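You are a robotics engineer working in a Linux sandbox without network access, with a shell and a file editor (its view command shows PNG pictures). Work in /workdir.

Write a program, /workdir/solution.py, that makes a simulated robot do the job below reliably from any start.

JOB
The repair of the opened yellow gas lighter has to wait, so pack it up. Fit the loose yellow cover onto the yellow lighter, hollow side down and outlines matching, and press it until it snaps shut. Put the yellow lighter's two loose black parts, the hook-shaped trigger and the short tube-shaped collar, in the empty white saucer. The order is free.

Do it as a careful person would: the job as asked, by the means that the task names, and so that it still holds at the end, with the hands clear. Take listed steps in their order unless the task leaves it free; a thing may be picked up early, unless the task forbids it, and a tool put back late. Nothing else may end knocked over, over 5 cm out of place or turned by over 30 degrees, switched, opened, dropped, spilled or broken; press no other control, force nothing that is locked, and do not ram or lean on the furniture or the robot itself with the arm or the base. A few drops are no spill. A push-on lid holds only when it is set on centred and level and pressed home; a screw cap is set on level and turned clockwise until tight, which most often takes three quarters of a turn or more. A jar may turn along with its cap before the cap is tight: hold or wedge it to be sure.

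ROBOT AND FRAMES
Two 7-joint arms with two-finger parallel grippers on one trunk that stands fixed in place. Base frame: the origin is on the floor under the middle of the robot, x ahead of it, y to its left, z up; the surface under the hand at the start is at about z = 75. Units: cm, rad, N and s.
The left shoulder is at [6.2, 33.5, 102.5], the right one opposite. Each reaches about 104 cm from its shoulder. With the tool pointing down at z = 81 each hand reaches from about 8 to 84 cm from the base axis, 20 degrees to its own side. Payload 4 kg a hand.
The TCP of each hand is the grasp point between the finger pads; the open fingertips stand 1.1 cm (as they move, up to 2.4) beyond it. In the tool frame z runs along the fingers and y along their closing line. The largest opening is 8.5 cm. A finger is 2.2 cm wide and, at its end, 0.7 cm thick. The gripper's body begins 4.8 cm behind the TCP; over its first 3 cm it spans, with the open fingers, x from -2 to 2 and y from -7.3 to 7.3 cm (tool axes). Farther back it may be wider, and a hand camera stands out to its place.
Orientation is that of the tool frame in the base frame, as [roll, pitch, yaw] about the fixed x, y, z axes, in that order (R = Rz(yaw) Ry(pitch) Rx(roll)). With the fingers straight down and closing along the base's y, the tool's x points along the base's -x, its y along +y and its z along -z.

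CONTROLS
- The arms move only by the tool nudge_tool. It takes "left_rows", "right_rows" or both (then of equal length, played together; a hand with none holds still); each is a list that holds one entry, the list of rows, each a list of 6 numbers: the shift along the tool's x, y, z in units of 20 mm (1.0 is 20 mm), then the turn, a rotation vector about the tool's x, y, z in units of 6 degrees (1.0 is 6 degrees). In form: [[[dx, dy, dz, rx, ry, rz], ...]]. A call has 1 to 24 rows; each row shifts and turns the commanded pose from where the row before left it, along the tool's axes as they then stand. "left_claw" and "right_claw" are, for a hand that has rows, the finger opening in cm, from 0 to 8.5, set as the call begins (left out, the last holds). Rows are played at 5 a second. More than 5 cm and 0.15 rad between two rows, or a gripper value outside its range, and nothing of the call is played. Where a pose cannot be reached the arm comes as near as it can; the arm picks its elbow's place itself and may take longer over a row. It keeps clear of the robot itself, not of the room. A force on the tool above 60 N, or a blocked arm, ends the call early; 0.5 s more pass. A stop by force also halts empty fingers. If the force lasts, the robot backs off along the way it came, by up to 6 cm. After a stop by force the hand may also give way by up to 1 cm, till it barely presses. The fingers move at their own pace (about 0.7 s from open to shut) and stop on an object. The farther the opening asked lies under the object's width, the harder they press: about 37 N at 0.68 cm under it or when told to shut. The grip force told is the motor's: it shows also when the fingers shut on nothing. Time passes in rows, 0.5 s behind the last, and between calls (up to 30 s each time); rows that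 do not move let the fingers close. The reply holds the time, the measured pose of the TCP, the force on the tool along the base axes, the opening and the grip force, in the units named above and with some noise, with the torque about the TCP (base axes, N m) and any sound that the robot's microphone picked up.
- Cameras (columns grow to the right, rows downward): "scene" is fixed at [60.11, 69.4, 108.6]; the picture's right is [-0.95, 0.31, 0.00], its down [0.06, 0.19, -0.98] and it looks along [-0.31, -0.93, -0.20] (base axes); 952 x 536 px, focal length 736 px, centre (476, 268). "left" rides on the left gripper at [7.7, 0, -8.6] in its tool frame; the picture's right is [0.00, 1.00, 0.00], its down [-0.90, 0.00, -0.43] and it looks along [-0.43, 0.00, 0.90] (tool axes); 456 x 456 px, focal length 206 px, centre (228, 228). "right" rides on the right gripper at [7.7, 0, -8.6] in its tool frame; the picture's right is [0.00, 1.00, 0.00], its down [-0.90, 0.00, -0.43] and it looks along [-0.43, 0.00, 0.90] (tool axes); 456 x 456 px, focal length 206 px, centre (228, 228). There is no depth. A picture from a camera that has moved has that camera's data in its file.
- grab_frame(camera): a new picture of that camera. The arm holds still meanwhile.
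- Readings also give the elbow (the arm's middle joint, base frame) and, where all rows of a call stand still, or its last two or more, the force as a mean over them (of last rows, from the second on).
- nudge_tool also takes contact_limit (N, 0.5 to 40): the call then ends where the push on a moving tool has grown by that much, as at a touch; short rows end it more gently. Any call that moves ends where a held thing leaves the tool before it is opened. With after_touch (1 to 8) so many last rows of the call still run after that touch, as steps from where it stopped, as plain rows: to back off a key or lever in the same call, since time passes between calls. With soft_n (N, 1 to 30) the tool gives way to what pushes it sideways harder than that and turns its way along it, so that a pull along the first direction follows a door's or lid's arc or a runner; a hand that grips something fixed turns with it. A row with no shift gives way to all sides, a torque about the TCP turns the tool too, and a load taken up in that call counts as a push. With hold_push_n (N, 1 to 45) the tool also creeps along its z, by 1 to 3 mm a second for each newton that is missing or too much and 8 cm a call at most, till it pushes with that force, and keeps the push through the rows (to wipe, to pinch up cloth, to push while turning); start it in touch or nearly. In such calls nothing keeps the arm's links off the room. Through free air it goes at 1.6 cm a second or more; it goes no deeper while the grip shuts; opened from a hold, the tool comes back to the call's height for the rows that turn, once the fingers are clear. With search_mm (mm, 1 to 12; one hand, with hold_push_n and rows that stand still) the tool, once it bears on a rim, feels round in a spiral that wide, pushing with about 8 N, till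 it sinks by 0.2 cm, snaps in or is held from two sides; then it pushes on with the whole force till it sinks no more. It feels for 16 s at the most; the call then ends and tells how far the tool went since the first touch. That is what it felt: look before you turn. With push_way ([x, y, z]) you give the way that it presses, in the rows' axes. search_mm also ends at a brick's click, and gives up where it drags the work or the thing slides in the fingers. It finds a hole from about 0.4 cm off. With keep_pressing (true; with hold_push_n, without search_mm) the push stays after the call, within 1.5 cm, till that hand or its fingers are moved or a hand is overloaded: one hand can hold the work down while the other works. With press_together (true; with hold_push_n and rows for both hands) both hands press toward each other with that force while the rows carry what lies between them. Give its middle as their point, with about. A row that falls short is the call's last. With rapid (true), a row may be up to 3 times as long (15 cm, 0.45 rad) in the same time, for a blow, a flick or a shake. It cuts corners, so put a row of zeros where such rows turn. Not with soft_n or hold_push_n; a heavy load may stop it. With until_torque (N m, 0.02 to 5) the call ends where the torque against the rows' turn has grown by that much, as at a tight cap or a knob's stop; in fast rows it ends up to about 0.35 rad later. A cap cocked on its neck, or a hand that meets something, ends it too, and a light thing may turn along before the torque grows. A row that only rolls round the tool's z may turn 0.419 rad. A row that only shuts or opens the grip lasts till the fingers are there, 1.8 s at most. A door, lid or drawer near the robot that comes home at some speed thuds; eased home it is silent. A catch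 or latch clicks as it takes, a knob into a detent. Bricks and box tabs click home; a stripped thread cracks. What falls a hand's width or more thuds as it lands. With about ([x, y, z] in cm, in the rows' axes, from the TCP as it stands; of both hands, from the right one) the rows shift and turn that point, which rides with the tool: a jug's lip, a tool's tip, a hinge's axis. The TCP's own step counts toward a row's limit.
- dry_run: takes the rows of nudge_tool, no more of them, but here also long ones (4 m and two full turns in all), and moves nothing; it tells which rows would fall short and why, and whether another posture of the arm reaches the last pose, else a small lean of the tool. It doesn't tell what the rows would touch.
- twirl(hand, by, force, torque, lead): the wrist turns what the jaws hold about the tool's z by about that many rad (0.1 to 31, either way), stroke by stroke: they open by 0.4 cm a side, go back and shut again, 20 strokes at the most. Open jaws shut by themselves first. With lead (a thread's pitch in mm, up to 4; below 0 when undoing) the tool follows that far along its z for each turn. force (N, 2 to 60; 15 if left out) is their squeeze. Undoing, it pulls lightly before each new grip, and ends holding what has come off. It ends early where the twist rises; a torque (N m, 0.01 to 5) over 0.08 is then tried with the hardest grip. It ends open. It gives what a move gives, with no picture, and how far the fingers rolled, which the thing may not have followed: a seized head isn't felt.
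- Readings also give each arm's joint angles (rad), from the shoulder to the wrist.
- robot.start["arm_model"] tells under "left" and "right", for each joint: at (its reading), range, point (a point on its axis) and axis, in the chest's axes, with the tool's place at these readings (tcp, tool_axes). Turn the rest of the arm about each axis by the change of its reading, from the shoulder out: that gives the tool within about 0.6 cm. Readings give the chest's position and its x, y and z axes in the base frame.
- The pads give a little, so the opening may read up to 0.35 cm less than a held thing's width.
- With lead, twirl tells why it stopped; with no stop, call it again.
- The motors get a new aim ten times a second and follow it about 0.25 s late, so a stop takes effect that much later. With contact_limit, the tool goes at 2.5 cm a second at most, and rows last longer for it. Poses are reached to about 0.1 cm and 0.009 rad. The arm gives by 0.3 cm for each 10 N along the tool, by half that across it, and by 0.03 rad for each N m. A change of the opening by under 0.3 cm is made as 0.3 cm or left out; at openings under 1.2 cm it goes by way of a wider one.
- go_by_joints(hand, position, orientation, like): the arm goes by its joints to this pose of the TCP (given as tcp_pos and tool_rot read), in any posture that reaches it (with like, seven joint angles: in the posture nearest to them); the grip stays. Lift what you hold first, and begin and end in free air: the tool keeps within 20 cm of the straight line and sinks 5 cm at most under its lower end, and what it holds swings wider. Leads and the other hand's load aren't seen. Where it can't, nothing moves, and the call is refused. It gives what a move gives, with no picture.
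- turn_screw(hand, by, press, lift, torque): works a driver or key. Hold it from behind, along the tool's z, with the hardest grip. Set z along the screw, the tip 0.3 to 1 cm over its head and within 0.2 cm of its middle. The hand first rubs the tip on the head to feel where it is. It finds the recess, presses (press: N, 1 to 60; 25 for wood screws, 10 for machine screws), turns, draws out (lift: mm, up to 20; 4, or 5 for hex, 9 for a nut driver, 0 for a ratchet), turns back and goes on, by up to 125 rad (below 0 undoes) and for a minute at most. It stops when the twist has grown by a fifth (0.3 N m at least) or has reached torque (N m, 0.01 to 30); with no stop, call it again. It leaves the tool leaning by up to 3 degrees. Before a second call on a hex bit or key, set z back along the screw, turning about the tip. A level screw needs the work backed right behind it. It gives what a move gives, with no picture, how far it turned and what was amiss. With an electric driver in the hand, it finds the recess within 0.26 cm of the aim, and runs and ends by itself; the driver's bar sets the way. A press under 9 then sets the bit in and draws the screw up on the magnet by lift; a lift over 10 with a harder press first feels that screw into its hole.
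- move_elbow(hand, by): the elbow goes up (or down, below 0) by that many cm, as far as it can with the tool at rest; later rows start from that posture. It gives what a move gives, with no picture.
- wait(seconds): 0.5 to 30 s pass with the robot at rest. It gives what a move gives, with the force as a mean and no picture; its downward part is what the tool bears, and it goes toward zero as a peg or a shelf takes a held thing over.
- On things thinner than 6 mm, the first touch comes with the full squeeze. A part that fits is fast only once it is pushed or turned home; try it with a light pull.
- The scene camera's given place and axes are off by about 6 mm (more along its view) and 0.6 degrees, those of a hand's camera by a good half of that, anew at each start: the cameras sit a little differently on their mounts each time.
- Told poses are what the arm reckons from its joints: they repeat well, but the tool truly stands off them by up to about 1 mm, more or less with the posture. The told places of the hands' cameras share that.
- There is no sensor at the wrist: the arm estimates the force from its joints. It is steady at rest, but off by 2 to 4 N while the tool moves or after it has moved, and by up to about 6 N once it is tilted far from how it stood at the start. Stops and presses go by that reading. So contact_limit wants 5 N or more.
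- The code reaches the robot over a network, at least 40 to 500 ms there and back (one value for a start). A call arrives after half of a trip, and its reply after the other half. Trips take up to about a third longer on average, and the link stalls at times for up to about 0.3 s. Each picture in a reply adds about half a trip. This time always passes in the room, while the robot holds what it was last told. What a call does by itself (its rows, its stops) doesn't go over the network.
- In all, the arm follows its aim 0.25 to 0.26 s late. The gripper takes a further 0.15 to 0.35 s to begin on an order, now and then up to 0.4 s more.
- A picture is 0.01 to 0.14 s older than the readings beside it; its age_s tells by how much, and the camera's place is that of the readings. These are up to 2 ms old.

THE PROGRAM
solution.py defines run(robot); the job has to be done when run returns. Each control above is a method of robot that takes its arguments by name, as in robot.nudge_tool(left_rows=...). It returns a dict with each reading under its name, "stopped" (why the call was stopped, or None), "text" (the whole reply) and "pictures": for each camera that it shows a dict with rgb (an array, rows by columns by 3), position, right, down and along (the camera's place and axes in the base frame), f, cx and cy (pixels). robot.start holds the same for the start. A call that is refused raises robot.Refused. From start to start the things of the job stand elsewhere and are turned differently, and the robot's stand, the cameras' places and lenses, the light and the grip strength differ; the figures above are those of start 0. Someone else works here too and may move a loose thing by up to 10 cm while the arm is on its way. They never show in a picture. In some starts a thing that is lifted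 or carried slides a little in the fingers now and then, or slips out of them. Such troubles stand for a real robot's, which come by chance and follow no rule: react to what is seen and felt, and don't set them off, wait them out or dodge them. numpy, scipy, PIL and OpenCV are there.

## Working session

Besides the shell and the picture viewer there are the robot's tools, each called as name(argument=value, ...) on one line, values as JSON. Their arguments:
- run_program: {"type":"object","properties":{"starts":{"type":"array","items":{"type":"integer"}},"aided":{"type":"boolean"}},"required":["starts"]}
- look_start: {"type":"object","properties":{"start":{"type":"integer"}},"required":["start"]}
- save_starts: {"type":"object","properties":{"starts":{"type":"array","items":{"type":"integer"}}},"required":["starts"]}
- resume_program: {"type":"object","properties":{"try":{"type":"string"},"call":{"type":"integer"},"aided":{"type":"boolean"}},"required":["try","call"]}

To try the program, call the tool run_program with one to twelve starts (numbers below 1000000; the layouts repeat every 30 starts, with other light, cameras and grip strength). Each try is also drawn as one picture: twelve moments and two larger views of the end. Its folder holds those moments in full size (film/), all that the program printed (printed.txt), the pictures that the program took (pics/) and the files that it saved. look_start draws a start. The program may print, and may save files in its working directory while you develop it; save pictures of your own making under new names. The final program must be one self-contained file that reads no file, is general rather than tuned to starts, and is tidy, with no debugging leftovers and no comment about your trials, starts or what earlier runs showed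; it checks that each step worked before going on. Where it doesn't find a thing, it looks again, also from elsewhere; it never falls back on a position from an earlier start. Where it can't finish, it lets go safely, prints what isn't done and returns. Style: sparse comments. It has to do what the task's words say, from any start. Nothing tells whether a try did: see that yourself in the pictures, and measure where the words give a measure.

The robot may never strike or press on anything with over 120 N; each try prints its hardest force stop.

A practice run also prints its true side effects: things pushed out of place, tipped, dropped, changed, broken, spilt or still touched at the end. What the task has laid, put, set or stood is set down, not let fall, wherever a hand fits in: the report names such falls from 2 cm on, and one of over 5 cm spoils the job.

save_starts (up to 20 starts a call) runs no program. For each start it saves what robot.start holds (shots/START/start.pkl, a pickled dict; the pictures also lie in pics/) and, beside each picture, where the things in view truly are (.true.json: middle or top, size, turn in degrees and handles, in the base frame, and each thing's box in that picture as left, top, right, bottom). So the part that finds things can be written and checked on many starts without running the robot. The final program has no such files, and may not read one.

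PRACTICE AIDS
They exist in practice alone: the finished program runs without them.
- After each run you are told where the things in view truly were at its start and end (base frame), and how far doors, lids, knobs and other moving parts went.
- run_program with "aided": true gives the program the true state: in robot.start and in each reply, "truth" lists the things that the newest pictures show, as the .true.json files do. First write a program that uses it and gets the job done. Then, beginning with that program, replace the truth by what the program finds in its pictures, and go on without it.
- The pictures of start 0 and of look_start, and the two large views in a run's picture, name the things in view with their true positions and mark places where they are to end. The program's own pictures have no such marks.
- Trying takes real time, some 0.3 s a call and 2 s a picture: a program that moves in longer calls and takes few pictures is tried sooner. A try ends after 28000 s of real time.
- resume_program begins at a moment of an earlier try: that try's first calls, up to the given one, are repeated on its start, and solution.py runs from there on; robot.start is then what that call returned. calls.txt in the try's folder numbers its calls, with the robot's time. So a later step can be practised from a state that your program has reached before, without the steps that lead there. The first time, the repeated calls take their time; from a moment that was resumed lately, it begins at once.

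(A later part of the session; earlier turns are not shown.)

```bash
cd /workdir && cp dev/final_v5.py solution.py && sed 's/ J\[.*E\[[^]]*\]//' runs/057_start479/trace.txt | grep -vE '^(see_shells|look|parked|clearance|see_parts|see_saucers|choose)' | sed -n 10,80p | cut -c1-260
```

```text
go (right <54.00 -0.00 103.00 y0.0 l0.0,-17.2> 8.50)  -> True t29 z103.05 o8.53 g0 F[1.7, -2.4, -1.2]   
go (right <54.02 -0.04 103.02 y-0.1 l0.0,-17.4>)  -> True t34 z103.05 o8.53 g0 F[1.7, -2.7, -1.4]   
go (right <32.00 -48.00 103.00 y0.0 l0.0,0.0>)  -> True t39 z103.23 o8.53 g0 F[2.9, -1.1, -2.2]   
go (left <29.62 8.04 91.00 y-47.4 l0.0,0.0> 8.50)  -> True t42 z91.00 o8.53 g0 F[-0.4, 2.1, 1.8]   
go (left <33.67 20.19 91.00 y-25.9 l0.0,0.0> 8.50)  -> True t50 z91.03 o8.53 g0 F[0.9, 2.9, 1.2]   
go (left <37.36 18.05 82.50 y-89.6 l0.0,0.0> 8.50)  -> True t54 z82.45 o8.53 g0 F[-2.2, 1.3, 1.9]   
see_cover (#8 [37.26 18.5 ] <32.23 5.42 75.86 y0.5 l-0.0,0.0>)  -> <37.23 18.84 75.14 y-89.5 l0.5,-0.5> 
take_sighting ( <37.23 18.84 75.14 y-89.5 l0.5,-0.5>)  -> None | left  rise-0.14 shift0.00
go (left <37.23 18.44 78.85 y-89.5 l0.0,0.0>) {'claw': '5.60'} -> True t56 z78.87 o5.65 g0 F[0.6, 0.7, 1.1]   lig[38.1, 5.5, 75.7]/0.0/0 cov[37.5, 18.7, 75.5]/-90.0/0
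go (left <37.23 18.44 76.05 y-89.5 l0.0,0.0>) {'step': '0.12', 'contact_limit': '5.00'} -> False t60 z76.98 o5.65 g0 F[0.7, 3.2, 2.3] the force on the tool changed by  lig[38.1, 5.5, 75.7]/0.0/0 cov[37.5, 18.7, 75.5]/-90.0/0
go (left <37.23 18.44 77.22 y-89.5 l0.0,0.0>)  -> True t61 z77.18 o5.65 g0 F[-0.5, 1.4, 1.0]   lig[38.1, 5.5, 75.7]/0.0/0 cov[37.5, 18.7, 75.5]/-90.0/0
set_claw (left 3.30)  -> None t64 z77.22 o4.20 g38 F[-1.0, 2.1, 0.6]   lig[38.1, 5.5, 75.7]/0.0/0 cov[37.2, 18.7, 75.5]/-92.0/0
pick ()  -> True | left  rise-0.14 shift0.00
go (left <37.23 18.44 80.30 y-89.5 l0.0,0.0>) {'claw': '0', 'step': '1'} -> True t65 z80.32 o4.20 g38 F[2.0, 0.9, 0.7]   
go (left <28.58 11.89 80.30 y0.5 l0.0,0.0>) {'step': '3'} -> True t68 z80.28 o4.20 g38 F[-0.1, 2.1, 0.7]   
held_cover ( #9)  -> <-0.36 0.02 -2.20 y-2.4 l0.1,0.2> | left  rise-0.14 shift0.32
sight_both ()  -> <-0.36 0.02 -2.20 y-2.4 l0.1,0.2> | left  rise-0.14 shift0.32
go (left <32.76 5.45 80.30 y2.9 l-0.0,0.0>) {'step': '2'} -> True t72 z80.18 o4.20 g38 F[-0.3, 1.9, -0.7]   
go (left <32.76 5.45 79.14 y2.9 l-0.0,0.0>)  -> True t72 z79.06 o4.20 g38 F[0.5, 1.1, 2.2]   lig[38.1, 5.5, 75.7]/0.0/0 cov[32.6, 5.5, 77.3]/0.0/0
go (left <32.76 5.45 78.74 y2.9 l-0.0,0.0>)  -> True t74 z78.62 o4.20 g38 F[-1.2, 1.6, 3.8]   lig[38.1, 5.5, 75.7]/0.0/0 cov[32.5, 5.5, 76.8]/0.0/0
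go (left <32.76 5.45 77.54 y2.9 l-0.0,0.0>) {'step': '0.08', 'contact_limit': '5.00'} -> False t77 z78.26 o4.20 g38 F[-1.0, 1.3, 3.6] the force on the tool changed by  lig[38.2, 5.5, 75.8]/0.0/0 cov[32.6, 5.5, 76.5]/0.0/0
lower_cover ( <-0.36 0.02 -2.20 y-2.4 l0.1,0.2>)  -> True | left  rise-0.14 shift0.32
go (left <32.77 5.51 76.76 y2.6 l0.0,0.3>) {'step': '0.10', 'contact_limit': '22'} -> False t80 z78.25 o4.20 g38 F[-0.2, 2.5, 3.3] the force on the tool changed by  lig[38.2, 5.5, 75.7]/0.0/0 cov[32.6, 5.5, 76.5]/0.0/0
set_claw (left 5.40)  -> None t82 z78.24 o5.45 g0 F[0.8, 2.6, 2.8]   lig[38.2, 5.5, 75.7]/0.0/0 cov[32.6, 5.5, 76.5]/0.0/0
go (left <32.78 5.53 82.50 y2.7 l-0.0,0.1>)  -> True t83 z82.47 o5.45 g0 F[-0.1, 0.6, 1.3]   
go (left <32.80 5.45 82.50 y0.5 l0.0,0.0> 8.50)  -> True t84 z82.40 o8.53 g0 F[-0.1, 2.6, 1.5]   
see_cover (#11 [32.39  5.45] <32.39 5.45 75.84 y0.5 l0.1,0.2>)  -> <32.39 5.46 76.06 y0.6 l-3.4,-0.7> 
take_sighting ( <32.39 5.46 76.06 y0.6 l-3.4,-0.7>)  -> None | left  rise-0.14 shift0.32
go (left <31.59 5.06 82.50 y0.6 l0.0,0.0>) {'claw': '0'} -> True t87 z82.52 o0.00 g28 F[0.0, -0.3, -0.2]   
go (left <31.59 5.06 80.20 y0.6 l0.0,0.0>)  -> True t88 z80.25 o0.00 g31 F[-0.8, 0.9, 0.5]   
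go (left <31.59 5.06 77.00 y0.6 l0.0,0.0>) {'step': '0.15', 'contact_limit': '30'} -> False t92 z79.17 o0.00 g28 F[-2.6, -0.3, 4.8] the force on the tool changed by snap lig[38.2, 5.5, 75.7]/0.0/0 cov[32.5, 5.5, 76.4]/0.0/0
go (left <31.59 5.06 82.50 y0.6 l0.0,0.0>)  -> True t93 z82.50 o0.00 g31 F[-0.5, 1.7, 2.6]   
press_with_fingertips ()  -> None | left  rise-0.14 shift0.32
go (left <29.66 8.38 85.00 y-47.0 l0.0,0.0> 8.50)  -> True t95 z85.04 o8.53 g0 F[1.0, 2.3, 0.7]   
check ()  -> True | left  rise-0.14 shift0.32
go (left <35.00 23.00 105.00 y34.4 l0.0,0.0> 8.50)  -> True t99 z104.96 o8.53 g0 F[-0.8, 1.9, 2.5]   
go (left <35.00 31.00 105.00 y34.4 l0.0,0.0> 8.50)  -> True t101 z104.91 o8.53 g0 F[-1.6, 1.6, 0.1]   
go (left <35.08 31.04 104.94 y34.3 l-0.1,0.2>)  -> True t102 z104.91 o8.53 g0 F[-2.0, 1.8, 0.6]   
go (left <32.00 48.00 103.00 y0.0 l0.0,0.0>)  -> True t104 z102.94 o8.53 g0 F[0.2, 2.1, 1.3]   
go (right <35.00 -15.00 105.00 y34.4 l0.0,0.0> 8.50)  -> True t112 z105.07 o8.53 g0 F[2.6, -0.9, -1.2]   
go (right <35.00 -7.00 105.00 y34.4 l0.0,0.0> 8.50)  -> True t114 z104.96 o8.53 g0 F[0.1, -1.8, -2.2]   
go (right <51.00 1.00 105.00 y35.6 l0.0,-17.2> 8.50)  -> True t117 z104.93 o8.53 g0 F[1.1, -0.8, -1.2]   
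go (right <51.00 9.00 105.00 y35.6 l0.0,-17.2> 8.50)  -> True t118 z105.05 o8.53 g0 F[2.3, -2.3, -0.8]   
go (right <30.56 -19.56 91.00 y29.8 l0.0,0.0> 8.50)  -> True t122 z91.08 o8.53 g0 F[1.3, -0.8, -0.5]   
parts_in_saucer (#19 <34.03 -17.58 77.00 y0.0 l0.0,0.0>)  -> set() 
go (right <33.36 -6.59 102.00 y44.7 l0.0,0.0> 8.50)  -> True t131 z101.91 o8.53 g0 F[2.1, -2.8, -0.6]   
go (right <36.40 -3.58 82.50 y60.0 l0.0,0.0> 8.50)  -> True t134 z82.53 o8.53 g0 F[1.8, -2.0, -1.1]   
confirm_parts (#21 trigger [36.4  -3.58])  -> ((<36.30 -3.58 75.40 y-120.0 l0.0,0.0>) #) 
find ( trigger)  -> (right <36.30 -3.58 77.40 y60.0 l0.0,0.0> 4.60 0) 
go (right <36.30 -3.58 82.50 y60.0 l0.0,0.0>) {'claw': '4.60'} -> True t136 z82.57 o4.65 g0 F[2.1, -1.3, -2.1]   
go (right <36.30 -3.58 79.16 y60.0 l0.0,0.0>)  -> True t138 z79.25 o4.65 g0 F[0.8, -1.2, -2.2]   lig[38.2, 5.5, 75.7]/0.0/0 cov[32.5, 5.5, 76.4]/0.0/0
go (right <36.30 -3.58 76.36 y60.0 l0.0,0.0>) {'step': '0.14', 'contact_limit': '5.00'} -> False t142 z77.18 o4.65 g0 F[1.7, -2.0, -0.5] the force on the tool changed by  lig[38.2, 5.5, 75.7]/0.0/0 cov[32.5, 5.5, 76.4]/0.0/0
go (right <36.30 -3.58 77.47 y60.0 l0.0,0.0>)  -> True t143 z77.43 o4.65 g0 F[2.3, -1.0, -2.4]   lig[38.2, 5.5, 75.7]/0.0/0 cov[32.5, 5.5, 76.4]/0.0/0
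set_claw (right 0)  -> None t145 z77.44 o2.75 g39 F[2.5, -1.0, -2.4]   lig[38.2, 5.5, 75.7]/0.0/0 cov[32.5, 5.5, 76.4]/0.0/0
go (right <36.30 -3.58 80.87 y60.0 l0.0,0.0>) {'step': '1'} -> True t147 z80.87 o2.75 g39 F[1.0, -2.1, -2.4]   
pick ( trigger right <36.30 -3.58 77.40 y60.0 l0.0,0.0> 4.60 0)  -> True 
go (right <28.65 -20.66 80.87 y29.8 l0.0,0.0>) {'step': '3'} -> True t149 z80.85 o2.75 g39 F[1.6, 0.0, -1.1]   
go (right <34.63 -19.03 80.87 y29.7 l0.0,0.0>) {'step': '2'} -> True t151 z80.81 o2.75 g39 F[0.3, -2.8, -1.4]   
go (right <34.63 -19.03 76.00 y29.7 l0.0,0.0>) {'step': '0.20', 'contact_limit': '5.00'} -> False t155 z78.02 o2.75 g39 F[1.2, -2.7, -1.0] the force on the tool changed by  lig[38.2, 5.5, 75.7]/0.0/0 cov[32.5, 5.5, 76.4]/0.0/0
set_claw (right 3.95)  -> None t157 z78.01 o3.92 g0 F[1.2, -1.9, -1.3]   lig[38.2, 5.5, 75.7]/0.0/0 cov[32.5, 5.5, 76.4]/0.0/0
go (right <34.66 -19.02 82.50 y29.8 l-0.2,-0.0>)  -> True t158 z82.50 o3.92 g0 F[-0.5, -1.1, -3.3]   
go (right <30.41 -19.71 91.00 y29.7 l0.0,0.0> 8.50)  -> True t160 z90.98 o8.53 g0 F[1.6, -2.0, -1.6]   
parts_in_saucer (#23 <34.48 -18.03 77.00 y0.0 l0.0,0.0>)  -> {'trigger'} 
go (right <30.34 -19.65 92.00 y29.8 l0.4,0.1>)  -> True t162 z91.97 o8.53 g0 F[-0.4, -1.8, -1.7]   
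go (right <32.00 -48.00 103.00 y0.0 l0.0,0.0>)  -> True t164 z103.18 o8.53 g0 F[1.2, -0.9, -2.1]   
go (left <35.00 5.00 105.00 y-34.4 l0.0,0.0> 8.50)  -> True t168 z105.02 o8.53 g0 F[-0.8, 3.1, 2.3]   
go (left <35.00 13.00 105.00 y-34.4 l0.0,0.0> 8.50)  -> True t170 z104.92 o8.53 g0 F[-2.2, 2.9, 0.6]   
go (left <35.04 12.81 104.93 y-34.2 l0.1,0.1>)  -> True t172 z104.90 o8.53 g0 F[-1.1, 2.0, 1.2]   
go (left <32.00 48.00 103.00 y0.0 l0.0,0.0>)  -> True t176 z102.92 o8.53 g0 F[-0.1, 2.5, 0.5]   
go (right <35.00 -33.00 105.00 y-34.4 l0.0,0.0> 8.50)  -> True t178 z105.12 o8.53 g0 F[0.7, -3.5, -1.0]   
go (right <35.00 -25.00 105.00 y-34.4 l0.0,0.0> 8.50)  -> True t179 z104.95 o8.53 g0 F[1.2, -2.5, 0.4]   
```

```bash
cd /workdir && cat dev/peek.py && cp dev/peek.py solution.py
```

```text
def run(robot):
    s = robot.start
    print({k: s.get(k) for k in ('left_tcp_pos', 'left_tool_rot', 'left_opening', 'left_finger_force', 'left_contact_force', 'stopped', 'heard')})
    robot.grab_frame(camera='left')
    r = robot.grab_frame(camera='scene')
    print([(t['name'], t['centre'], t['yaw'], t['tilt']) for t in r.get('truth', []) if t['name'] in ('lighter cover', 'gas lighter')])
```

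resume_program(try="056_start479", call=30, aided=true)

```text
start 479: the program ran to its end; ended at 67 s after 2 calls; force stops 0; side effects: lighter cover is still touched; picture: runs/058_start479/film.png
truly, at the start (base frame, cm): gas lighter middle [38.1, 5.5, 75.7], turned 0.0 degrees; lighter trigger middle [35.6, -3.6, 75.4], turned 140.0 degrees; parts saucer middle [33.5, -17.3, 76.0], turned -173.0 degrees; lighter collar middle [69.0, -6.6, 75.9], turned -174.0 degrees; small screwdriver middle [62.5, -5.7, 75.8], turned 51.0 degrees; lighter cover middle [37.5, 18.7, 75.5], turned -90.0 degrees; tape roll middle [62.2, 29.5, 76.3], turned -70.0 degrees; nozzle insulator middle [58.7, -0.5, 75.4], turned -62.0 degrees; tweezers middle [55.5, 42.6, 75.4], turned -8.0 degrees; tweezer arm middle [55.0, 43.1, 75.4], turned to -0.0 degrees (shut 0.0, open 4.0); tape strip middle [66.6, 35.4, 75.3], turned -82.0 degrees; tape strip middle [66.4, 37.2, 75.3], turned -82.0 degrees; ignition wire middle [35.5, 5.8, 76.1]; gas hose middle [34.8, 5.5, 75.6]; tape tile middle [68.5, 37.5, 75.1], turned -82.0 degrees; yellow lighter gas lever middle [31.6, 5.1, 76.1], slid to -0.0 (shut 0.0, open 0.4)
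truly, at the end (base frame, cm): gas lighter middle [38.1, 5.5, 75.7], turned 0.0 degrees; lighter trigger middle [35.6, -3.6, 75.4], turned 140.0 degrees; parts saucer middle [33.5, -17.3, 76.0], turned -173.0 degrees; lighter collar middle [69.0, -6.6, 75.9], turned -174.0 degrees; lighter cover middle [37.2, 18.7, 75.5], turned -92.0 degrees; ignition wire middle [35.5, 5.8, 76.1]; gas hose middle [34.8, 5.5, 75.6]; yellow lighter flame lever middle [30.7, 3.8, 75.9], turned to 0.0 degrees (shut -14.0, open 14.0); tape roll middle [62.2, 29.5, 76.3], turned -70.0 degrees; nozzle insulator middle [58.7, -0.5, 75.4], turned -62.0 degrees; tweezers middle [55.5, 42.6, 75.4], turned -8.0 degrees; tweezer arm middle [55.0, 43.1, 75.4], turned to -0.0 degrees (shut 0.0, open 4.0); lace mat middle [65.0, 5.0, 75.0], its own corners [[52.6, 22.3, 75.0], [52.6, -12.4, 75.0], [77.4, -12.4, 75.0], [77.4, 22.3, 75.0]], 100% lying open; tape strip middle [66.6, 35.4, 75.3], turned -82.0 degrees; tape strip middle [66.4, 37.2, 75.3], turned -82.0 degrees; small screwdriver middle [62.5, -5.7, 75.8], turned 51.0 degrees
truly, parts that move: tweezer arm turns from 0 (shut) to 4 (open) degrees: -0 at the start, -0 to -0 on the way, -0 at the end; yellow lighter gas lever slides from 0 (shut) to 4 (open) mm: -0 at the start, -0 to -0 on the way, -0 at the end; yellow lighter flame lever turns from -14 (shut) to 14 (open) degrees: 0 at the start, 0 to 0 on the way, 0 at the end
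{'left_tcp_pos': [37.18, 18.39, 77.23], 'left_tool_rot': [-3.141, -0.004, -1.557], 'left_opening': 4.2, 'left_finger_force': 38.0, 'left_contact_force': [-1.7, 1.3, 1.1], 'stopped': None, 'heard': None}
[('gas lighter', [38.1, 5.5, 75.7], 0.0, 0), ('lighter cover', [37.2, 18.7, 75.5], -92.0, 0)]
```

resume_program(try="056_start479", call=31, aided=true)

```text
start 479: the program ran to its end; ended at 68 s after 2 calls; force stops 0; side effects: lighter cover is still touched; picture: runs/059_start479/film.png
truly, at the start (base frame, cm): gas lighter middle [38.1, 5.5, 75.7], turned 0.0 degrees; lighter trigger middle [35.6, -3.6, 75.4], turned 140.0 degrees; parts saucer middle [33.5, -17.3, 76.0], turned -173.0 degrees; lighter collar middle [69.0, -6.6, 75.9], turned -174.0 degrees; small screwdriver middle [62.5, -5.7, 75.8], turned 51.0 degrees; lighter cover middle [37.5, 18.7, 75.5], turned -90.0 degrees; tape roll middle [62.2, 29.5, 76.3], turned -70.0 degrees; nozzle insulator middle [58.7, -0.5, 75.4], turned -62.0 degrees; tweezers middle [55.5, 42.6, 75.4], turned -8.0 degrees; tweezer arm middle [55.0, 43.1, 75.4], turned to -0.0 degrees (shut 0.0, open 4.0); tape strip middle [66.6, 35.4, 75.3], turned -82.0 degrees; tape strip middle [66.4, 37.2, 75.3], turned -82.0 degrees; ignition wire middle [35.5, 5.8, 76.1]; gas hose middle [34.8, 5.5, 75.6]; tape tile middle [68.5, 37.5, 75.1], turned -82.0 degrees; yellow lighter gas lever middle [31.6, 5.1, 76.1], slid to -0.0 (shut 0.0, open 0.4)
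truly, at the end (base frame, cm): gas lighter middle [38.1, 5.5, 75.7], turned 0.0 degrees; lighter trigger middle [35.6, -3.6, 75.4], turned 140.0 degrees; parts saucer middle [33.5, -17.3, 76.0], turned -173.0 degrees; lighter collar middle [69.0, -6.6, 75.9], turned -174.0 degrees; lighter cover middle [37.2, 18.7, 78.5], turned -92.0 degrees; ignition wire middle [35.5, 5.8, 76.1]; yellow lighter igniter button middle [32.7, 6.1, 75.9], slid to -0.0 (shut 0.0, open 0.4); gas hose middle [34.8, 5.5, 75.6]; yellow lighter gas lever middle [31.6, 5.1, 76.1], slid to -0.0 (shut 0.0, open 0.4); yellow lighter flame lever middle [30.7, 3.8, 75.9], turned to 0.0 degrees (shut -14.0, open 14.0); tape roll middle [62.2, 29.5, 76.3], turned -70.0 degrees; nozzle insulator middle [58.7, -0.5, 75.4], turned -62.0 degrees; tweezers middle [55.5, 42.6, 75.4], turned -8.0 degrees; tweezer arm middle [55.0, 43.1, 75.4], turned to -0.0 degrees (shut 0.0, open 4.0); lace mat middle [65.0, 5.0, 75.0], its own corners [[52.6, 22.3, 75.0], [52.6, -12.4, 75.0], [77.4, -12.4, 75.0], [77.4, 22.3, 75.0]], 100% lying open; tape strip middle [66.6, 35.4, 75.3], turned -82.0 degrees
truly, parts that move: tweezer arm turns from 0 (shut) to 4 (open) degrees: -0 at the start, -0 to -0 on the way, -0 at the end; yellow lighter gas lever slides from 0 (shut) to 4 (open) mm: -0 at the start, -0 to -0 on the way, -0 at the end; yellow lighter flame lever turns from -14 (shut) to 14 (open) degrees: 0 at the start, 0 to 0 on the way, 0 at the end; yellow lighter igniter button slides from 0 (shut) to 4 (open) mm: -0 at the start, -0 to -0 on the way, -0 at the end
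{'left_tcp_pos': [37.14, 18.41, 80.31], 'left_tool_rot': [-3.141, -0.004, -1.557], 'left_opening': 4.2, 'left_finger_force': 37.8, 'left_contact_force': [-0.2, 1.7, 1.9], 'stopped': None, 'heard': None}
[('gas lighter', [38.1, 5.5, 75.7], 0.0, 0), ('lighter cover', [37.2, 18.7, 78.5], -92.0, 0)]
```

resume_program(try="056_start479", call=32, aided=false)

```text
start 479: the program ran to its end; ended at 70 s after 2 calls; force stops 0; side effects: lighter cover is still touched; picture: runs/060_start479/film.png
truly, at the start (base frame, cm): gas lighter middle [38.1, 5.5, 75.7], turned 0.0 degrees; lighter trigger middle [35.6, -3.6, 75.4], turned 140.0 degrees; parts saucer middle [33.5, -17.3, 76.0], turned -173.0 degrees; lighter collar middle [69.0, -6.6, 75.9], turned -174.0 degrees; small screwdriver middle [62.5, -5.7, 75.8], turned 51.0 degrees; lighter cover middle [37.5, 18.7, 75.5], turned -90.0 degrees; tape roll middle [62.2, 29.5, 76.3], turned -70.0 degrees; nozzle insulator middle [58.7, -0.5, 75.4], turned -62.0 degrees; tweezers middle [55.5, 42.6, 75.4], turned -8.0 degrees; tweezer arm middle [55.0, 43.1, 75.4], turned to -0.0 degrees (shut 0.0, open 4.0); tape strip middle [66.6, 35.4, 75.3], turned -82.0 degrees; tape strip middle [66.4, 37.2, 75.3], turned -82.0 degrees; ignition wire middle [35.5, 5.8, 76.1]; gas hose middle [34.8, 5.5, 75.6]; tape tile middle [68.5, 37.5, 75.1], turned -82.0 degrees; yellow lighter gas lever middle [31.6, 5.1, 76.1], slid to -0.0 (shut 0.0, open 0.4)
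truly, at the end (base frame, cm): gas lighter middle [38.1, 5.5, 75.7], turned 0.0 degrees; lighter trigger middle [35.6, -3.6, 75.4], turned 140.0 degrees; parts saucer middle [33.5, -17.3, 76.0], turned -173.0 degrees; lighter collar middle [69.0, -6.6, 75.9], turned -174.0 degrees; lighter cover middle [37.2, 18.7, 78.5], turned -92.0 degrees; ignition wire middle [35.5, 5.8, 76.1]; yellow lighter igniter button middle [32.7, 6.1, 75.9], slid to -0.0 (shut 0.0, open 0.4); gas hose middle [34.8, 5.5, 75.6]; yellow lighter gas lever middle [31.6, 5.1, 76.1], slid to -0.0 (shut 0.0, open 0.4); yellow lighter flame lever middle [30.7, 3.8, 75.9], turned to 0.0 degrees (shut -14.0, open 14.0); tape roll middle [62.2, 29.5, 76.3], turned -70.0 degrees; nozzle insulator middle [58.7, -0.5, 75.4], turned -62.0 degrees; tweezers middle [55.5, 42.6, 75.4], turned -8.0 degrees; tweezer arm middle [55.0, 43.1, 75.4], turned to -0.0 degrees (shut 0.0, open 4.0); lace mat middle [65.0, 5.0, 75.0], its own corners [[52.6, 22.3, 75.0], [52.6, -12.4, 75.0], [77.4, -12.4, 75.0], [77.4, 22.3, 75.0]], 100% lying open; tape strip middle [66.6, 35.4, 75.3], turned -82.0 degrees
truly, parts that move: tweezer arm turns from 0 (shut) to 4 (open) degrees: -0 at the start, -0 to -0 on the way, -0 at the end; yellow lighter gas lever slides from 0 (shut) to 4 (open) mm: -0 at the start, -0 to -0 on the way, -0 at the end; yellow lighter flame lever turns from -14 (shut) to 14 (open) degrees: 0 at the start, 0 to 0 on the way, 0 at the end; yellow lighter igniter button slides from 0 (shut) to 4 (open) mm: -0 at the start, -0 to -0 on the way, -0 at the end
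{'left_tcp_pos': [37.14, 18.4, 80.28], 'left_tool_rot': [-3.141, -0.004, -1.557], 'left_opening': 4.2, 'left_finger_force': 38.0, 'left_contact_force': [-0.1, 1.7, 2.0], 'stopped': None, 'heard': None}
[]
```

```bash
cd /workdir && cp dev/final_v5.py solution.py && sed -n 20,36p runs/056_start479/calls.txt; ls runs/056_start479/pics | head -40 | tr '\n' ' '
```

```text
20 39.0 s nudge_tool
21 42.7 s nudge_tool
22 42.9 s grab_frame
23 51.3 s nudge_tool
24 51.5 s grab_frame
25 55.6 s nudge_tool
26 55.9 s grab_frame
27 58.1 s nudge_tool
28 62.5 s nudge_tool
29 63.4 s nudge_tool
30 65.7 s nudge_tool
31 67.1 s nudge_tool
32 69.5 s nudge_tool
33 70.5 s nudge_tool
34 72.0 s nudge_tool
35 72.2 s grab_frame
36 74.4 s nudge_tool
000_left.json 000_left.png 000_right.json 000_right.png 000_scene.json 000_scene.png 008_left.json 008_left.png 010_left.json 010_left.png 015_right.json 015_right.png 017_right.json 017_right.png 020_right.json 020_right.png 022_right.json 022_right.png 028_left.json 028_left.png 031_left.json 031_left.png 033_left.json 033_left.png 045_left.json 045_left.png 056_left.json 056_left.png 058_left.json 058_left.png 071_left.json 071_left.png 074_left.json 074_left.png 086_left.json 086_left.png 089_left.json 089_left.png 100_left.json 100_left.png 
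```

```bash
cd /workdir && cmp solution.py dev/final_v5.py && echo clean && ls runs | grep -E 'start4[56][0-9]$' ; ls shots 2>/dev/null | tr '\n' ' '
```

```text
clean
0 1 10 11 12 13 14 15 16 17 18 19 2 20 21 22 23 24 25 26 27 28 29 3 4 5 6 7 8 9 
```

run_program(starts=[450,451,452,453,454,455,456,457,458,459])

```text
start 450: the program ran to its end; ended at 221 s after 126 calls; force stops 0; side effects: none; picture: runs/061_start450/film.png
truly, at the start (base frame, cm): gas lighter middle [38.1, -4.5, 75.7], turned 0.0 degrees; lighter trigger middle [35.8, -18.5, 75.4], turned -128.0 degrees; parts saucer middle [38.7, -46.5, 76.0], turned -93.0 degrees; lighter collar middle [69.0, -16.6, 75.9], turned -174.0 degrees; can cap middle [75.0, -58.0, 91.1], turned 110.0 degrees; ignition wire middle [35.5, -4.2, 76.1]; yellow lighter gas lever middle [31.6, -4.9, 76.1], slid to -0.0 (shut 0.0, open 0.4); butane can middle [75.0, -58.0, 82.8], turned 110.0 degrees; yellow lighter flame lever middle [30.7, -6.2, 75.9], turned to 0.0 degrees (shut -14.0, open 14.0); lighter cover middle [37.5, 8.7, 75.5], turned -90.0 degrees; candle snuffer middle [53.6, -66.7, 76.6], turned -78.0 degrees; sponge middle [63.0, -71.0, 76.6]; nozzle insulator middle [58.7, -10.5, 75.4], turned -62.0 degrees; small screwdriver middle [62.5, -15.7, 75.8], turned 51.0 degrees; spare screw middle [61.5, 11.4, 75.2], turned -133.0 degrees; lace mat middle [65.0, -5.0, 75.0], its own corners [[52.6, 12.3, 75.0], [52.6, -22.4, 75.0], [77.4, -22.4, 75.0], [77.4, 12.3, 75.0]], 100% lying open
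truly, at the end (base frame, cm): gas lighter middle [38.1, -4.6, 75.7], turned 0.0 degrees; lighter trigger middle [36.9, -47.4, 76.0], turned -122.0 degrees; parts saucer middle [38.5, -46.1, 76.0], turned -93.0 degrees; lighter collar middle [39.0, -44.1, 76.4], turned 157.0 degrees; pliers middle [54.8, 41.2, 75.8], turned -22.0 degrees; tweezers middle [55.5, 32.6, 75.4], turned -8.0 degrees; tweezer arm middle [55.0, 33.1, 75.4], turned to -0.0 degrees (shut 0.0, open 4.0); candle snuffer middle [53.6, -66.7, 76.6], turned -78.0 degrees
truly, parts that move: yellow lighter gas lever slides from 0 (shut) to 4 (open) mm: -0 at the start, -0 to -0 on the way, -0 at the end; yellow lighter flame lever turns from -14 (shut) to 14 (open) degrees: 0 at the start, 0 to 0 on the way, 0 at the end; tweezer arm turns from 0 (shut) to 4 (open) degrees: -0 at the start, -0 to -0 on the way, -0 at the end; yellow lighter igniter button slides from 0 (shut) to 4 (open) mm: -0 at the start, -0 to -0 on the way, -0 at the end

start 451: the program ran to its end; ended at 264 s after 140 calls; force stops 0; side effects: none; picture: runs/061_start451/film.png
truly, at the start (base frame, cm): gas lighter middle [43.1, 0.5, 75.7], turned 0.0 degrees; lighter trigger middle [36.4, -16.8, 75.4], turned 41.0 degrees; parts saucer middle [39.4, -34.7, 76.0], turned 80.0 degrees; lighter collar middle [74.0, -11.6, 75.9], turned -174.0 degrees; ignition wire middle [40.5, 0.8, 76.1]; lighter cover middle [42.5, 13.7, 75.5], turned -90.0 degrees; small screwdriver middle [67.5, -10.7, 75.8], turned 51.0 degrees; lace mat middle [70.0, 0.0, 75.0], its own corners [[57.6, 17.3, 75.0], [57.6, -17.4, 75.0], [82.4, -17.4, 75.0], [82.4, 17.3, 75.0]], 100% lying open
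truly, at the end (base frame, cm): gas lighter middle [43.2, 0.4, 75.7], turned 0.0 degrees; lighter trigger middle [40.4, -35.0, 76.0], turned -10.0 degrees; parts saucer middle [39.4, -34.7, 76.0], turned 80.0 degrees; lighter collar middle [38.9, -32.8, 76.4], turned -179.0 degrees; pliers middle [59.8, 46.2, 75.8], turned -22.0 degrees; tweezers middle [60.5, 37.6, 75.4], turned -8.0 degrees; tweezer arm middle [60.0, 38.1, 75.4], turned to -0.0 degrees (shut 0.0, open 4.0); candle snuffer middle [58.6, -61.7, 76.6], turned -78.0 degrees
truly, parts that move: tweezer arm turns from 0 (shut) to 4 (open) degrees: -0 at the start, -0 to -0 on the way, -0 at the end; yellow lighter gas lever slides from 0 (shut) to 4 (open) mm: -0 at the start, -0 to -0 on the way, -0 at the end; yellow lighter igniter button slides from 0 (shut) to 4 (open) mm: -0 at the start, -0 to -0 on the way, -0 at the end; yellow lighter flame lever turns from -14 (shut) to 14 (open) degrees: 0 at the start, 0 to 0 on the way, 0 at the end

start 452: the program ran to its end; ended at 215 s after 105 calls; force stops 0; side effects: none; picture: runs/061_start452/film.png
truly, at the start (base frame, cm): gas lighter middle [38.1, 5.5, 75.7], turned 0.0 degrees; lighter trigger middle [24.5, -11.2, 75.4], turned -25.0 degrees; parts saucer middle [39.4, -30.6, 76.0], turned -164.0 degrees; lighter collar middle [69.0, -6.6, 75.9], turned -174.0 degrees; lighter cover middle [37.5, 18.7, 75.5], turned -90.0 degrees; tape roll middle [62.2, 29.5, 76.3], turned -70.0 degrees; ignition wire middle [35.5, 5.8, 76.1]; lace mat middle [65.0, 5.0, 75.0], its own corners [[52.6, 22.3, 75.0], [52.6, -12.4, 75.0], [77.4, -12.4, 75.0], [77.4, 22.3, 75.0]], 100% lying open; nozzle insulator middle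 [58.7, -0.5, 75.4], turned -62.0 degrees; gas hose middle [34.8, 5.5, 75.6]; yellow lighter igniter button middle [32.7, 6.1, 75.9], slid to -0.0 (shut 0.0, open 0.4); yellow lighter gas lever middle [31.6, 5.1, 76.1], slid to -0.0 (shut 0.0, open 0.4); tweezers middle [55.5, 42.6, 75.4], turned -8.0 degrees; yellow lighter flame lever middle [30.7, 3.8, 75.9], turned to 0.0 degrees (shut -14.0, open 14.0); tweezer arm middle [55.0, 43.1, 75.4], turned to -0.0 degrees (shut 0.0, open 4.0); tape tile middle [68.5, 37.5, 75.1], turned -82.0 degrees
truly, at the end (base frame, cm): gas lighter middle [38.1, 5.4, 75.7], turned 0.0 degrees; lighter trigger middle [39.7, -32.0, 76.0], turned -96.0 degrees; parts saucer middle [39.4, -30.6, 76.0], turned -164.0 degrees; lighter collar middle [39.3, -28.6, 76.4], turned -175.0 degrees; pliers middle [54.8, 51.2, 75.8], turned -22.0 degrees; tweezers middle [55.5, 42.6, 75.4], turned -8.0 degrees; candle snuffer middle [53.6, -56.7, 76.6], turned -78.0 degrees; tweezer arm middle [55.0, 43.1, 75.4], turned to -0.0 degrees (shut 0.0, open 4.0); tape roll middle [62.2, 29.5, 76.3], turned -70.0 degrees; can cap middle [75.0, -48.0, 91.1], turned 110.0 degrees
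truly, parts that move: yellow lighter igniter button slides from 0 (shut) to 4 (open) mm: -0 at the start, -0 to -0 on the way, -0 at the end; yellow lighter gas lever slides from 0 (shut) to 4 (open) mm: -0 at the start, -0 to -0 on the way, -0 at the end; yellow lighter flame lever turns from -14 (shut) to 14 (open) degrees: 0 at the start, 0 to 0 on the way, 0 at the end; tweezer arm turns from 0 (shut) to 4 (open) degrees: -0 at the start, -0 to -0 on the way, -0 at the end

start 453: the program ran to its end; ended at 219 s after 121 calls; force stops 0; side effects: none; picture: runs/061_start453/film.png
truly, at the start (base frame, cm): gas lighter middle [43.1, 15.5, 75.7], turned 0.0 degrees; lighter trigger middle [34.4, 21.7, 75.4], turned 14.0 degrees; parts saucer middle [36.4, -1.2, 76.0], turned 59.0 degrees; lighter collar middle [74.0, 3.4, 75.9], turned -174.0 degrees; lighter cover middle [42.5, 28.7, 75.5], turned -90.0 degrees; ignition wire middle [40.5, 15.8, 76.1]; gas hose middle [39.8, 15.5, 75.6]; yellow lighter gas lever middle [36.6, 15.1, 76.1], slid to -0.0 (shut 0.0, open 0.4); yellow lighter flame lever middle [35.7, 13.8, 75.9], turned to 0.0 degrees (shut -14.0, open 14.0); tape roll middle [67.2, 39.5, 76.3], turned -70.0 degrees; tweezers middle [60.5, 52.6, 75.4], turned -8.0 degrees; small screwdriver middle [67.5, 4.3, 75.8], turned 51.0 degrees; tweezer arm middle [60.0, 53.1, 75.4], turned to -0.0 degrees (shut 0.0, open 4.0); nozzle insulator middle [63.7, 9.5, 75.4], turned -62.0 degrees; lace mat middle [70.0, 15.0, 75.0], its own corners [[57.6, 32.3, 75.0], [57.6, -2.4, 75.0], [82.4, -2.4, 75.0], [82.4, 32.3, 75.0]], 100% lying open; tape strip middle [71.6, 45.4, 75.3], turned -82.0 degrees
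truly, at the end (base frame, cm): gas lighter middle [43.2, 15.5, 75.7], turned 0.0 degrees; lighter trigger middle [35.4, -1.6, 76.0], turned 29.0 degrees; parts saucer middle [36.7, -0.7, 76.0], turned 58.0 degrees; lighter collar middle [38.3, 0.3, 76.3], turned -55.0 degrees; candle snuffer middle [58.6, -46.7, 76.6], turned -78.0 degrees; tweezers middle [60.5, 52.6, 75.4], turned -8.0 degrees; tweezer arm middle [60.0, 53.1, 75.4], turned to -0.0 degrees (shut 0.0, open 4.0); pliers middle [59.8, 61.2, 75.8], turned -22.0 degrees; lighter cover middle [37.6, 15.5, 76.4], turned 0.0 degrees; ignition wire middle [40.6, 15.8, 76.1]
truly, parts that move: yellow lighter gas lever slides from 0 (shut) to 4 (open) mm: -0 at the start, -0 to -0 on the way, -0 at the end; yellow lighter flame lever turns from -14 (shut) to 14 (open) degrees: 0 at the start, 0 to 0 on the way, 0 at the end; tweezer arm turns from 0 (shut) to 4 (open) degrees: -0 at the start, -0 to -0 on the way, -0 at the end; yellow lighter igniter button slides from 0 (shut) to 4 (open) mm: -0 at the start, -0 to -0 on the way, -0 at the end

start 454: the program ran to its end; ended at 220 s after 130 calls; force stops 1, the hardest at 60 N; side effects: none; picture: runs/061_start454/film.png
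truly, at the start (base frame, cm): gas lighter middle [38.1, 0.5, 75.7], turned 0.0 degrees; lighter trigger middle [28.1, -27.2, 75.4], turned 154.0 degrees; parts saucer middle [31.4, -46.0, 76.0], turned 32.0 degrees; lighter collar middle [69.0, -11.6, 75.9], turned -174.0 degrees; can cap middle [75.0, -53.0, 91.1], turned 110.0 degrees; butane can middle [75.0, -53.0, 82.8], turned 110.0 degrees; ignition wire middle [35.5, 0.8, 76.1]; yellow lighter gas lever middle [31.6, 0.1, 76.1], slid to -0.0 (shut 0.0, open 0.4); candle snuffer middle [53.6, -61.7, 76.6], turned -78.0 degrees; yellow lighter flame lever middle [30.7, -1.2, 75.9], turned to 0.0 degrees (shut -14.0, open 14.0); sponge middle [63.0, -66.0, 76.6]; lighter cover middle [37.5, 13.7, 75.5], turned -90.0 degrees; nozzle insulator middle [58.7, -5.5, 75.4], turned -62.0 degrees; spray bottle middle [71.0, -78.5, 88.5], turned -70.0 degrees; small screwdriver middle [62.5, -10.7, 75.8], turned 51.0 degrees; lace mat middle [65.0, 0.0, 75.0], its own corners [[52.6, 17.3, 75.0], [52.6, -17.4, 75.0], [77.4, -17.4, 75.0], [77.4, 17.3, 75.0]], 100% lying open
truly, at the end (base frame, cm): gas lighter middle [38.1, 0.3, 75.7], turned 0.0 degrees; lighter trigger middle [32.2, -45.3, 76.0], turned 47.0 degrees; parts saucer middle [31.2, -46.5, 76.0], turned 23.0 degrees; lighter collar middle [30.2, -48.8, 76.4], turned 154.0 degrees; pliers middle [54.8, 46.2, 75.8], turned -22.0 degrees; tweezers middle [55.5, 37.6, 75.4], turned -8.0 degrees; tweezer arm middle [55.0, 38.1, 75.4], turned to -0.0 degrees (shut 0.0, open 4.0); candle snuffer middle [53.6, -61.7, 76.6], turned -78.0 degrees; sponge middle [63.0, -66.0, 76.6]; can cap middle [75.0, -53.0, 91.1], turned 110.0 degrees
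truly, parts that move: yellow lighter gas lever slides from 0 (shut) to 4 (open) mm: -0 at the start, -0 to -0 on the way, -0 at the end; yellow lighter flame lever turns from -14 (shut) to 14 (open) degrees: 0 at the start, 0 to 0 on the way, 0 at the end; tweezer arm turns from 0 (shut) to 4 (open) degrees: -0 at the start, -0 to -0 on the way, -0 at the end; yellow lighter igniter button slides from 0 (shut) to 4 (open) mm: -0 at the start, -0 to -0 on the way, -0 at the end

start 455: the program ran to its end; ended at 224 s after 129 calls; force stops 0; side effects: none; picture: runs/061_start455/film.png
truly, at the start (base frame, cm): gas lighter middle [43.1, 5.5, 75.7], turned 0.0 degrees; lighter trigger middle [39.4, -7.7, 75.4], turned 110.0 degrees; parts saucer middle [40.0, -40.4, 76.0], turned 164.0 degrees; lighter collar middle [74.0, -6.6, 75.9], turned -174.0 degrees; lighter cover middle [42.5, 18.7, 75.5], turned -90.0 degrees; ignition wire middle [40.5, 5.8, 76.1]; gas hose middle [39.8, 5.5, 75.6]; yellow lighter igniter button middle [37.7, 6.1, 75.9], slid to -0.0 (shut 0.0, open 0.4); yellow lighter gas lever middle [36.6, 5.1, 76.1], slid to -0.0 (shut 0.0, open 0.4); nozzle insulator middle [63.7, -0.5, 75.4], turned -62.0 degrees; yellow lighter flame lever middle [35.7, 3.8, 75.9], turned to 0.0 degrees (shut -14.0, open 14.0); lace mat middle [70.0, 5.0, 75.0], its own corners [[57.6, 22.3, 75.0], [57.6, -12.4, 75.0], [82.4, -12.4, 75.0], [82.4, 22.3, 75.0]], 100% lying open; tape roll middle [67.2, 29.5, 76.3], turned -70.0 degrees; small screwdriver middle [67.5, -5.7, 75.8], turned 51.0 degrees; case screw middle [76.6, 0.4, 75.2], turned -117.0 degrees; spare slide catch middle [81.0, 7.4, 75.3], turned 16.0 degrees
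truly, at the end (base frame, cm): gas lighter middle [43.1, 5.4, 75.7], turned 0.0 degrees; lighter trigger middle [39.5, -41.1, 76.0], turned 68.0 degrees; parts saucer middle [40.0, -40.4, 76.0], turned 164.0 degrees; lighter collar middle [40.4, -37.4, 76.4], turned 169.0 degrees; pliers middle [59.8, 51.2, 75.8], turned -22.0 degrees; tweezers middle [60.5, 42.6, 75.4], turned -8.0 degrees; candle snuffer middle [58.6, -56.7, 76.6], turned -78.0 degrees; tweezer arm middle [60.0, 43.1, 75.4], turned to -0.0 degrees (shut 0.0, open 4.0)
truly, parts that move: yellow lighter igniter button slides from 0 (shut) to 4 (open) mm: -0 at the start, -0 to -0 on the way, -0 at the end; yellow lighter gas lever slides from 0 (shut) to 4 (open) mm: -0 at the start, -0 to -0 on the way, -0 at the end; yellow lighter flame lever turns from -14 (shut) to 14 (open) degrees: 0 at the start, 0 to 0 on the way, 0 at the end; tweezer arm turns from 0 (shut) to 4 (open) degrees: -0 at the start, -0 to -0 on the way, -0 at the end

start 456: the program ran to its end; ended at 311 s after 141 calls; force stops 0; side effects: none; picture: runs/061_start456/film.png
truly, at the start (base frame, cm): gas lighter middle [41.3, 9.2, 75.7], turned 13.0 degrees; lighter trigger middle [44.7, -1.7, 75.4], turned -108.0 degrees; parts saucer middle [40.2, -14.5, 76.0], turned -11.0 degrees; lighter collar middle [74.0, -1.6, 75.9], turned -174.0 degrees; lighter cover middle [42.5, 23.7, 75.5], turned -90.0 degrees; spare screw middle [66.5, 26.4, 75.2], turned -133.0 degrees; tape roll middle [67.2, 34.5, 76.3], turned -70.0 degrees; ignition wire middle [38.7, 8.9, 76.1]; gas hose middle [38.0, 8.4, 75.6]; yellow lighter igniter button middle [35.9, 8.7, 75.9], slid to -0.0 (shut 0.0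, open 0.4); tweezers middle [60.5, 47.6, 75.4], turned -8.0 degrees; tweezer arm middle [60.0, 48.1, 75.4], turned to -0.0 degrees (shut 0.0, open 4.0); yellow lighter gas lever middle [35.0, 7.4, 76.1], slid to -0.0 (shut 0.0, open 0.4); nozzle insulator middle [63.7, 4.5, 75.4], turned -62.0 degrees; lace mat middle [70.0, 10.0, 75.0], its own corners [[57.6, 27.3, 75.0], [57.6, -7.4, 75.0], [82.4, -7.4, 75.0], [82.4, 27.3, 75.0]], 100% lying open; yellow lighter flame lever middle [34.4, 5.9, 75.9], turned to 0.0 degrees (shut -14.0, open 14.0)
truly, at the end (base frame, cm): gas lighter middle [41.4, 9.2, 75.7], turned 13.0 degrees; lighter trigger middle [40.7, -16.0, 76.0], turned -72.0 degrees; parts saucer middle [40.2, -14.6, 76.0], turned -11.0 degrees; lighter collar middle [39.0, -13.0, 76.4], turned -152.0 degrees; candle snuffer middle [58.6, -51.7, 76.6], turned -78.0 degrees; tweezers middle [60.5, 47.6, 75.4], turned -8.0 degrees; pliers middle [59.8, 56.2, 75.8], turned -22.0 degrees; tweezer arm middle [60.0, 48.1, 75.4], turned to -0.0 degrees (shut 0.0, open 4.0)
truly, parts that move: yellow lighter igniter button slides from 0 (shut) to 4 (open) mm: -0 at the start, -0 to -0 on the way, -0 at the end; tweezer arm turns from 0 (shut) to 4 (open) degrees: -0 at the start, -0 to -0 on the way, -0 at the end; yellow lighter gas lever slides from 0 (shut) to 4 (open) mm: -0 at the start, -0 to -0 on the way, -0 at the end; yellow lighter flame lever turns from -14 (shut) to 14 (open) degrees: 0 at the start, 0 to 0 on the way, 0 at the end

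start 457: the program ran to its end; ended at 312 s after 139 calls; force stops 0; side effects: none; picture: runs/061_start457/film.png
truly, at the start (base frame, cm): gas lighter middle [45.1, -8.4, 75.7], turned 50.0 degrees; lighter trigger middle [34.8, 13.0, 75.4], turned -163.0 degrees; parts saucer middle [49.0, -35.0, 76.0], turned 93.0 degrees; lighter collar middle [74.0, -6.6, 75.9], turned -174.0 degrees; yellow lighter flame lever middle [41.6, -15.2, 75.9], turned to 0.0 degrees (shut -14.0, open 14.0); yellow lighter gas lever middle [41.2, -13.6, 76.1], slid to -0.0 (shut 0.0, open 0.4); lighter cover middle [42.5, 18.7, 75.5], turned -90.0 degrees; gas hose middle [43.0, -11.0, 75.6]; ignition wire middle [43.2, -10.2, 76.1]; small screwdriver middle [67.5, -5.7, 75.8], turned 51.0 degrees; candle snuffer middle [58.6, -56.6, 76.6], turned -78.0 degrees; butane can middle [80.0, -48.0, 82.8], turned 110.0 degrees; tape roll middle [67.2, 29.5, 76.3], turned -70.0 degrees; lace mat middle [70.0, 5.0, 75.0], its own corners [[57.6, 22.3, 75.0], [57.6, -12.3, 75.0], [82.4, -12.3, 75.0], [82.4, 22.3, 75.0]], 100% lying open; tweezers middle [60.5, 42.6, 75.4], turned -8.0 degrees; sponge middle [68.0, -61.0, 76.6]
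truly, at the end (base frame, cm): gas lighter middle [45.0, -8.4, 75.7], turned 50.0 degrees; lighter trigger middle [49.0, -36.7, 76.0], turned 76.0 degrees; parts saucer middle [49.0, -35.1, 76.0], turned 93.0 degrees; lighter collar middle [49.1, -33.7, 76.3], turned 175.0 degrees; pliers middle [59.8, 51.3, 75.8], turned -22.0 degrees; tweezers middle [60.5, 42.6, 75.4], turned -8.0 degrees; candle snuffer middle [58.6, -56.6, 76.6], turned -78.0 degrees; tweezer arm middle [60.0, 43.1, 75.4], turned to -0.0 degrees (shut 0.0, open 4.0); lighter cover middle [41.4, -12.8, 76.4], turned 50.0 degrees
truly, parts that move: yellow lighter flame lever turns from -14 (shut) to 14 (open) degrees: 0 at the start, 0 to 0 on the way, 0 at the end; yellow lighter gas lever slides from 0 (shut) to 4 (open) mm: -0 at the start, -0 to -0 on the way, -0 at the end; tweezer arm turns from 0 (shut) to 4 (open) degrees: -0 at the start, -0 to -0 on the way, -0 at the end; yellow lighter igniter button slides from 0 (shut) to 4 (open) mm: -0 at the start, -0 to -0 on the way, -0 at the end

start 458: the program ran to its end; ended at 459 s after 250 calls; force stops 0; side effects: none; picture: runs/061_start458/film.png
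truly, at the start (base frame, cm): gas lighter middle [49.0, 1.9, 75.7], turned 45.0 degrees; lighter trigger middle [31.7, -5.4, 75.4], turned 126.0 degrees; parts saucer middle [49.2, -28.7, 76.0], turned 57.0 degrees; lighter collar middle [74.0, -1.6, 75.9], turned -174.0 degrees; lighter cover middle [42.5, 23.7, 75.5], turned -90.0 degrees; ignition wire middle [46.9, 0.3, 76.1]; nozzle insulator middle [63.7, 4.5, 75.4], turned -62.0 degrees; gas hose middle [46.6, -0.5, 75.6]; lace mat middle [70.0, 10.0, 75.0], its own corners [[57.6, 27.3, 75.0], [57.6, -7.4, 75.0], [82.4, -7.4, 75.0], [82.4, 27.3, 75.0]], 100% lying open; yellow lighter gas lever middle [44.6, -3.0, 76.1], slid to -0.0 (shut 0.0, open 0.4); tape roll middle [67.2, 34.5, 76.3], turned -70.0 degrees; yellow lighter flame lever middle [44.9, -4.6, 75.9], turned to 0.0 degrees (shut -14.0, open 14.0); small screwdriver middle [67.5, -0.7, 75.8], turned 51.0 degrees; can cap middle [80.0, -43.0, 91.1], turned 110.0 degrees; case screw middle [76.6, 5.4, 75.2], turned -117.0 degrees; tweezers middle [60.5, 47.6, 75.4], turned -8.0 degrees
truly, at the end (base frame, cm): gas lighter middle [49.6, 0.9, 75.7], turned 43.0 degrees; lighter trigger middle [49.0, -30.0, 76.0], turned 87.0 degrees; parts saucer middle [49.2, -28.7, 76.0], turned 57.0 degrees; lighter collar middle [48.8, -26.7, 76.4], turned -175.0 degrees; candle snuffer middle [58.6, -51.7, 76.6], turned -78.0 degrees; tweezers middle [60.5, 47.6, 75.4], turned -8.0 degrees; pliers middle [59.8, 56.2, 75.8], turned -22.0 degrees
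truly, parts that move: yellow lighter gas lever slides from 0 (shut) to 4 (open) mm: -0 at the start, -0 to -0 on the way, -0 at the end; yellow lighter flame lever turns from -14 (shut) to 14 (open) degrees: 0 at the start, 0 to 0 on the way, 0 at the end; tweezer arm turns from 0 (shut) to 4 (open) degrees: -0 at the start, -0 to -0 on the way, -0 at the end; yellow lighter igniter button slides from 0 (shut) to 4 (open) mm: -0 at the start, -0 to -0 on the way, -0 at the end

start 459: the program ran to its end; ended at 222 s after 122 calls; force stops 0; side effects: none; picture: runs/061_start459/film.png
truly, at the start (base frame, cm): gas lighter middle [48.1, 5.5, 75.7], turned 0.0 degrees; lighter trigger middle [53.3, -7.2, 75.4], turned 35.0 degrees; parts saucer middle [47.3, -23.6, 76.0], turned 62.0 degrees; lighter collar middle [79.0, -6.6, 75.9], turned -174.0 degrees; lighter cover middle [47.5, 18.7, 75.5], turned -90.0 degrees; ignition wire middle [45.5, 5.8, 76.1]; yellow lighter igniter button middle [42.7, 6.1, 75.9], slid to -0.0 (shut 0.0, open 0.4); gas hose middle [44.8, 5.5, 75.6]; yellow lighter gas lever middle [41.6, 5.1, 76.1], slid to -0.0 (shut 0.0, open 0.4); yellow lighter flame lever middle [40.7, 3.8, 75.9], turned to 0.0 degrees (shut -14.0, open 14.0); small screwdriver middle [72.5, -5.7, 75.8], turned 51.0 degrees; tape roll middle [72.2, 29.5, 76.3], turned -70.0 degrees; nozzle insulator middle [68.7, -0.5, 75.4], turned -62.0 degrees; tweezers middle [65.5, 42.6, 75.4], turned -8.0 degrees; tweezer arm middle [65.0, 43.1, 75.4], turned to -0.0 degrees (shut 0.0, open 4.0); lace mat middle [75.0, 5.0, 75.0], its own corners [[62.6, 22.3, 75.0], [62.6, -12.4, 75.0], [87.4, -12.4, 75.0], [87.4, 22.3, 75.0]], 100%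 lying open
truly, at the end (base frame, cm): gas lighter middle [48.2, 5.5, 75.7], turned 1.0 degrees; lighter trigger middle [47.0, -25.0, 76.0], turned 97.0 degrees; parts saucer middle [47.3, -23.6, 76.0], turned 62.0 degrees; lighter collar middle [45.8, -22.2, 76.3], turned -157.0 degrees; tweezers middle [65.5, 42.6, 75.4], turned -8.0 degrees; candle snuffer middle [63.6, -56.7, 76.6], turned -78.0 degrees
truly, parts that move: yellow lighter igniter button slides from 0 (shut) to 4 (open) mm: -0 at the start, -0 to -0 on the way, -0 at the end; yellow lighter gas lever slides from 0 (shut) to 4 (open) mm: -0 at the start, -0 to -0 on the way, -0 at the end; yellow lighter flame lever turns from -14 (shut) to 14 (open) degrees: 0 at the start, 0 to 0 on the way, 0 at the end; tweezer arm turns from 0 (shut) to 4 (open) degrees: -0 at the start, -0 to -0 on the way, -0 at the end
```

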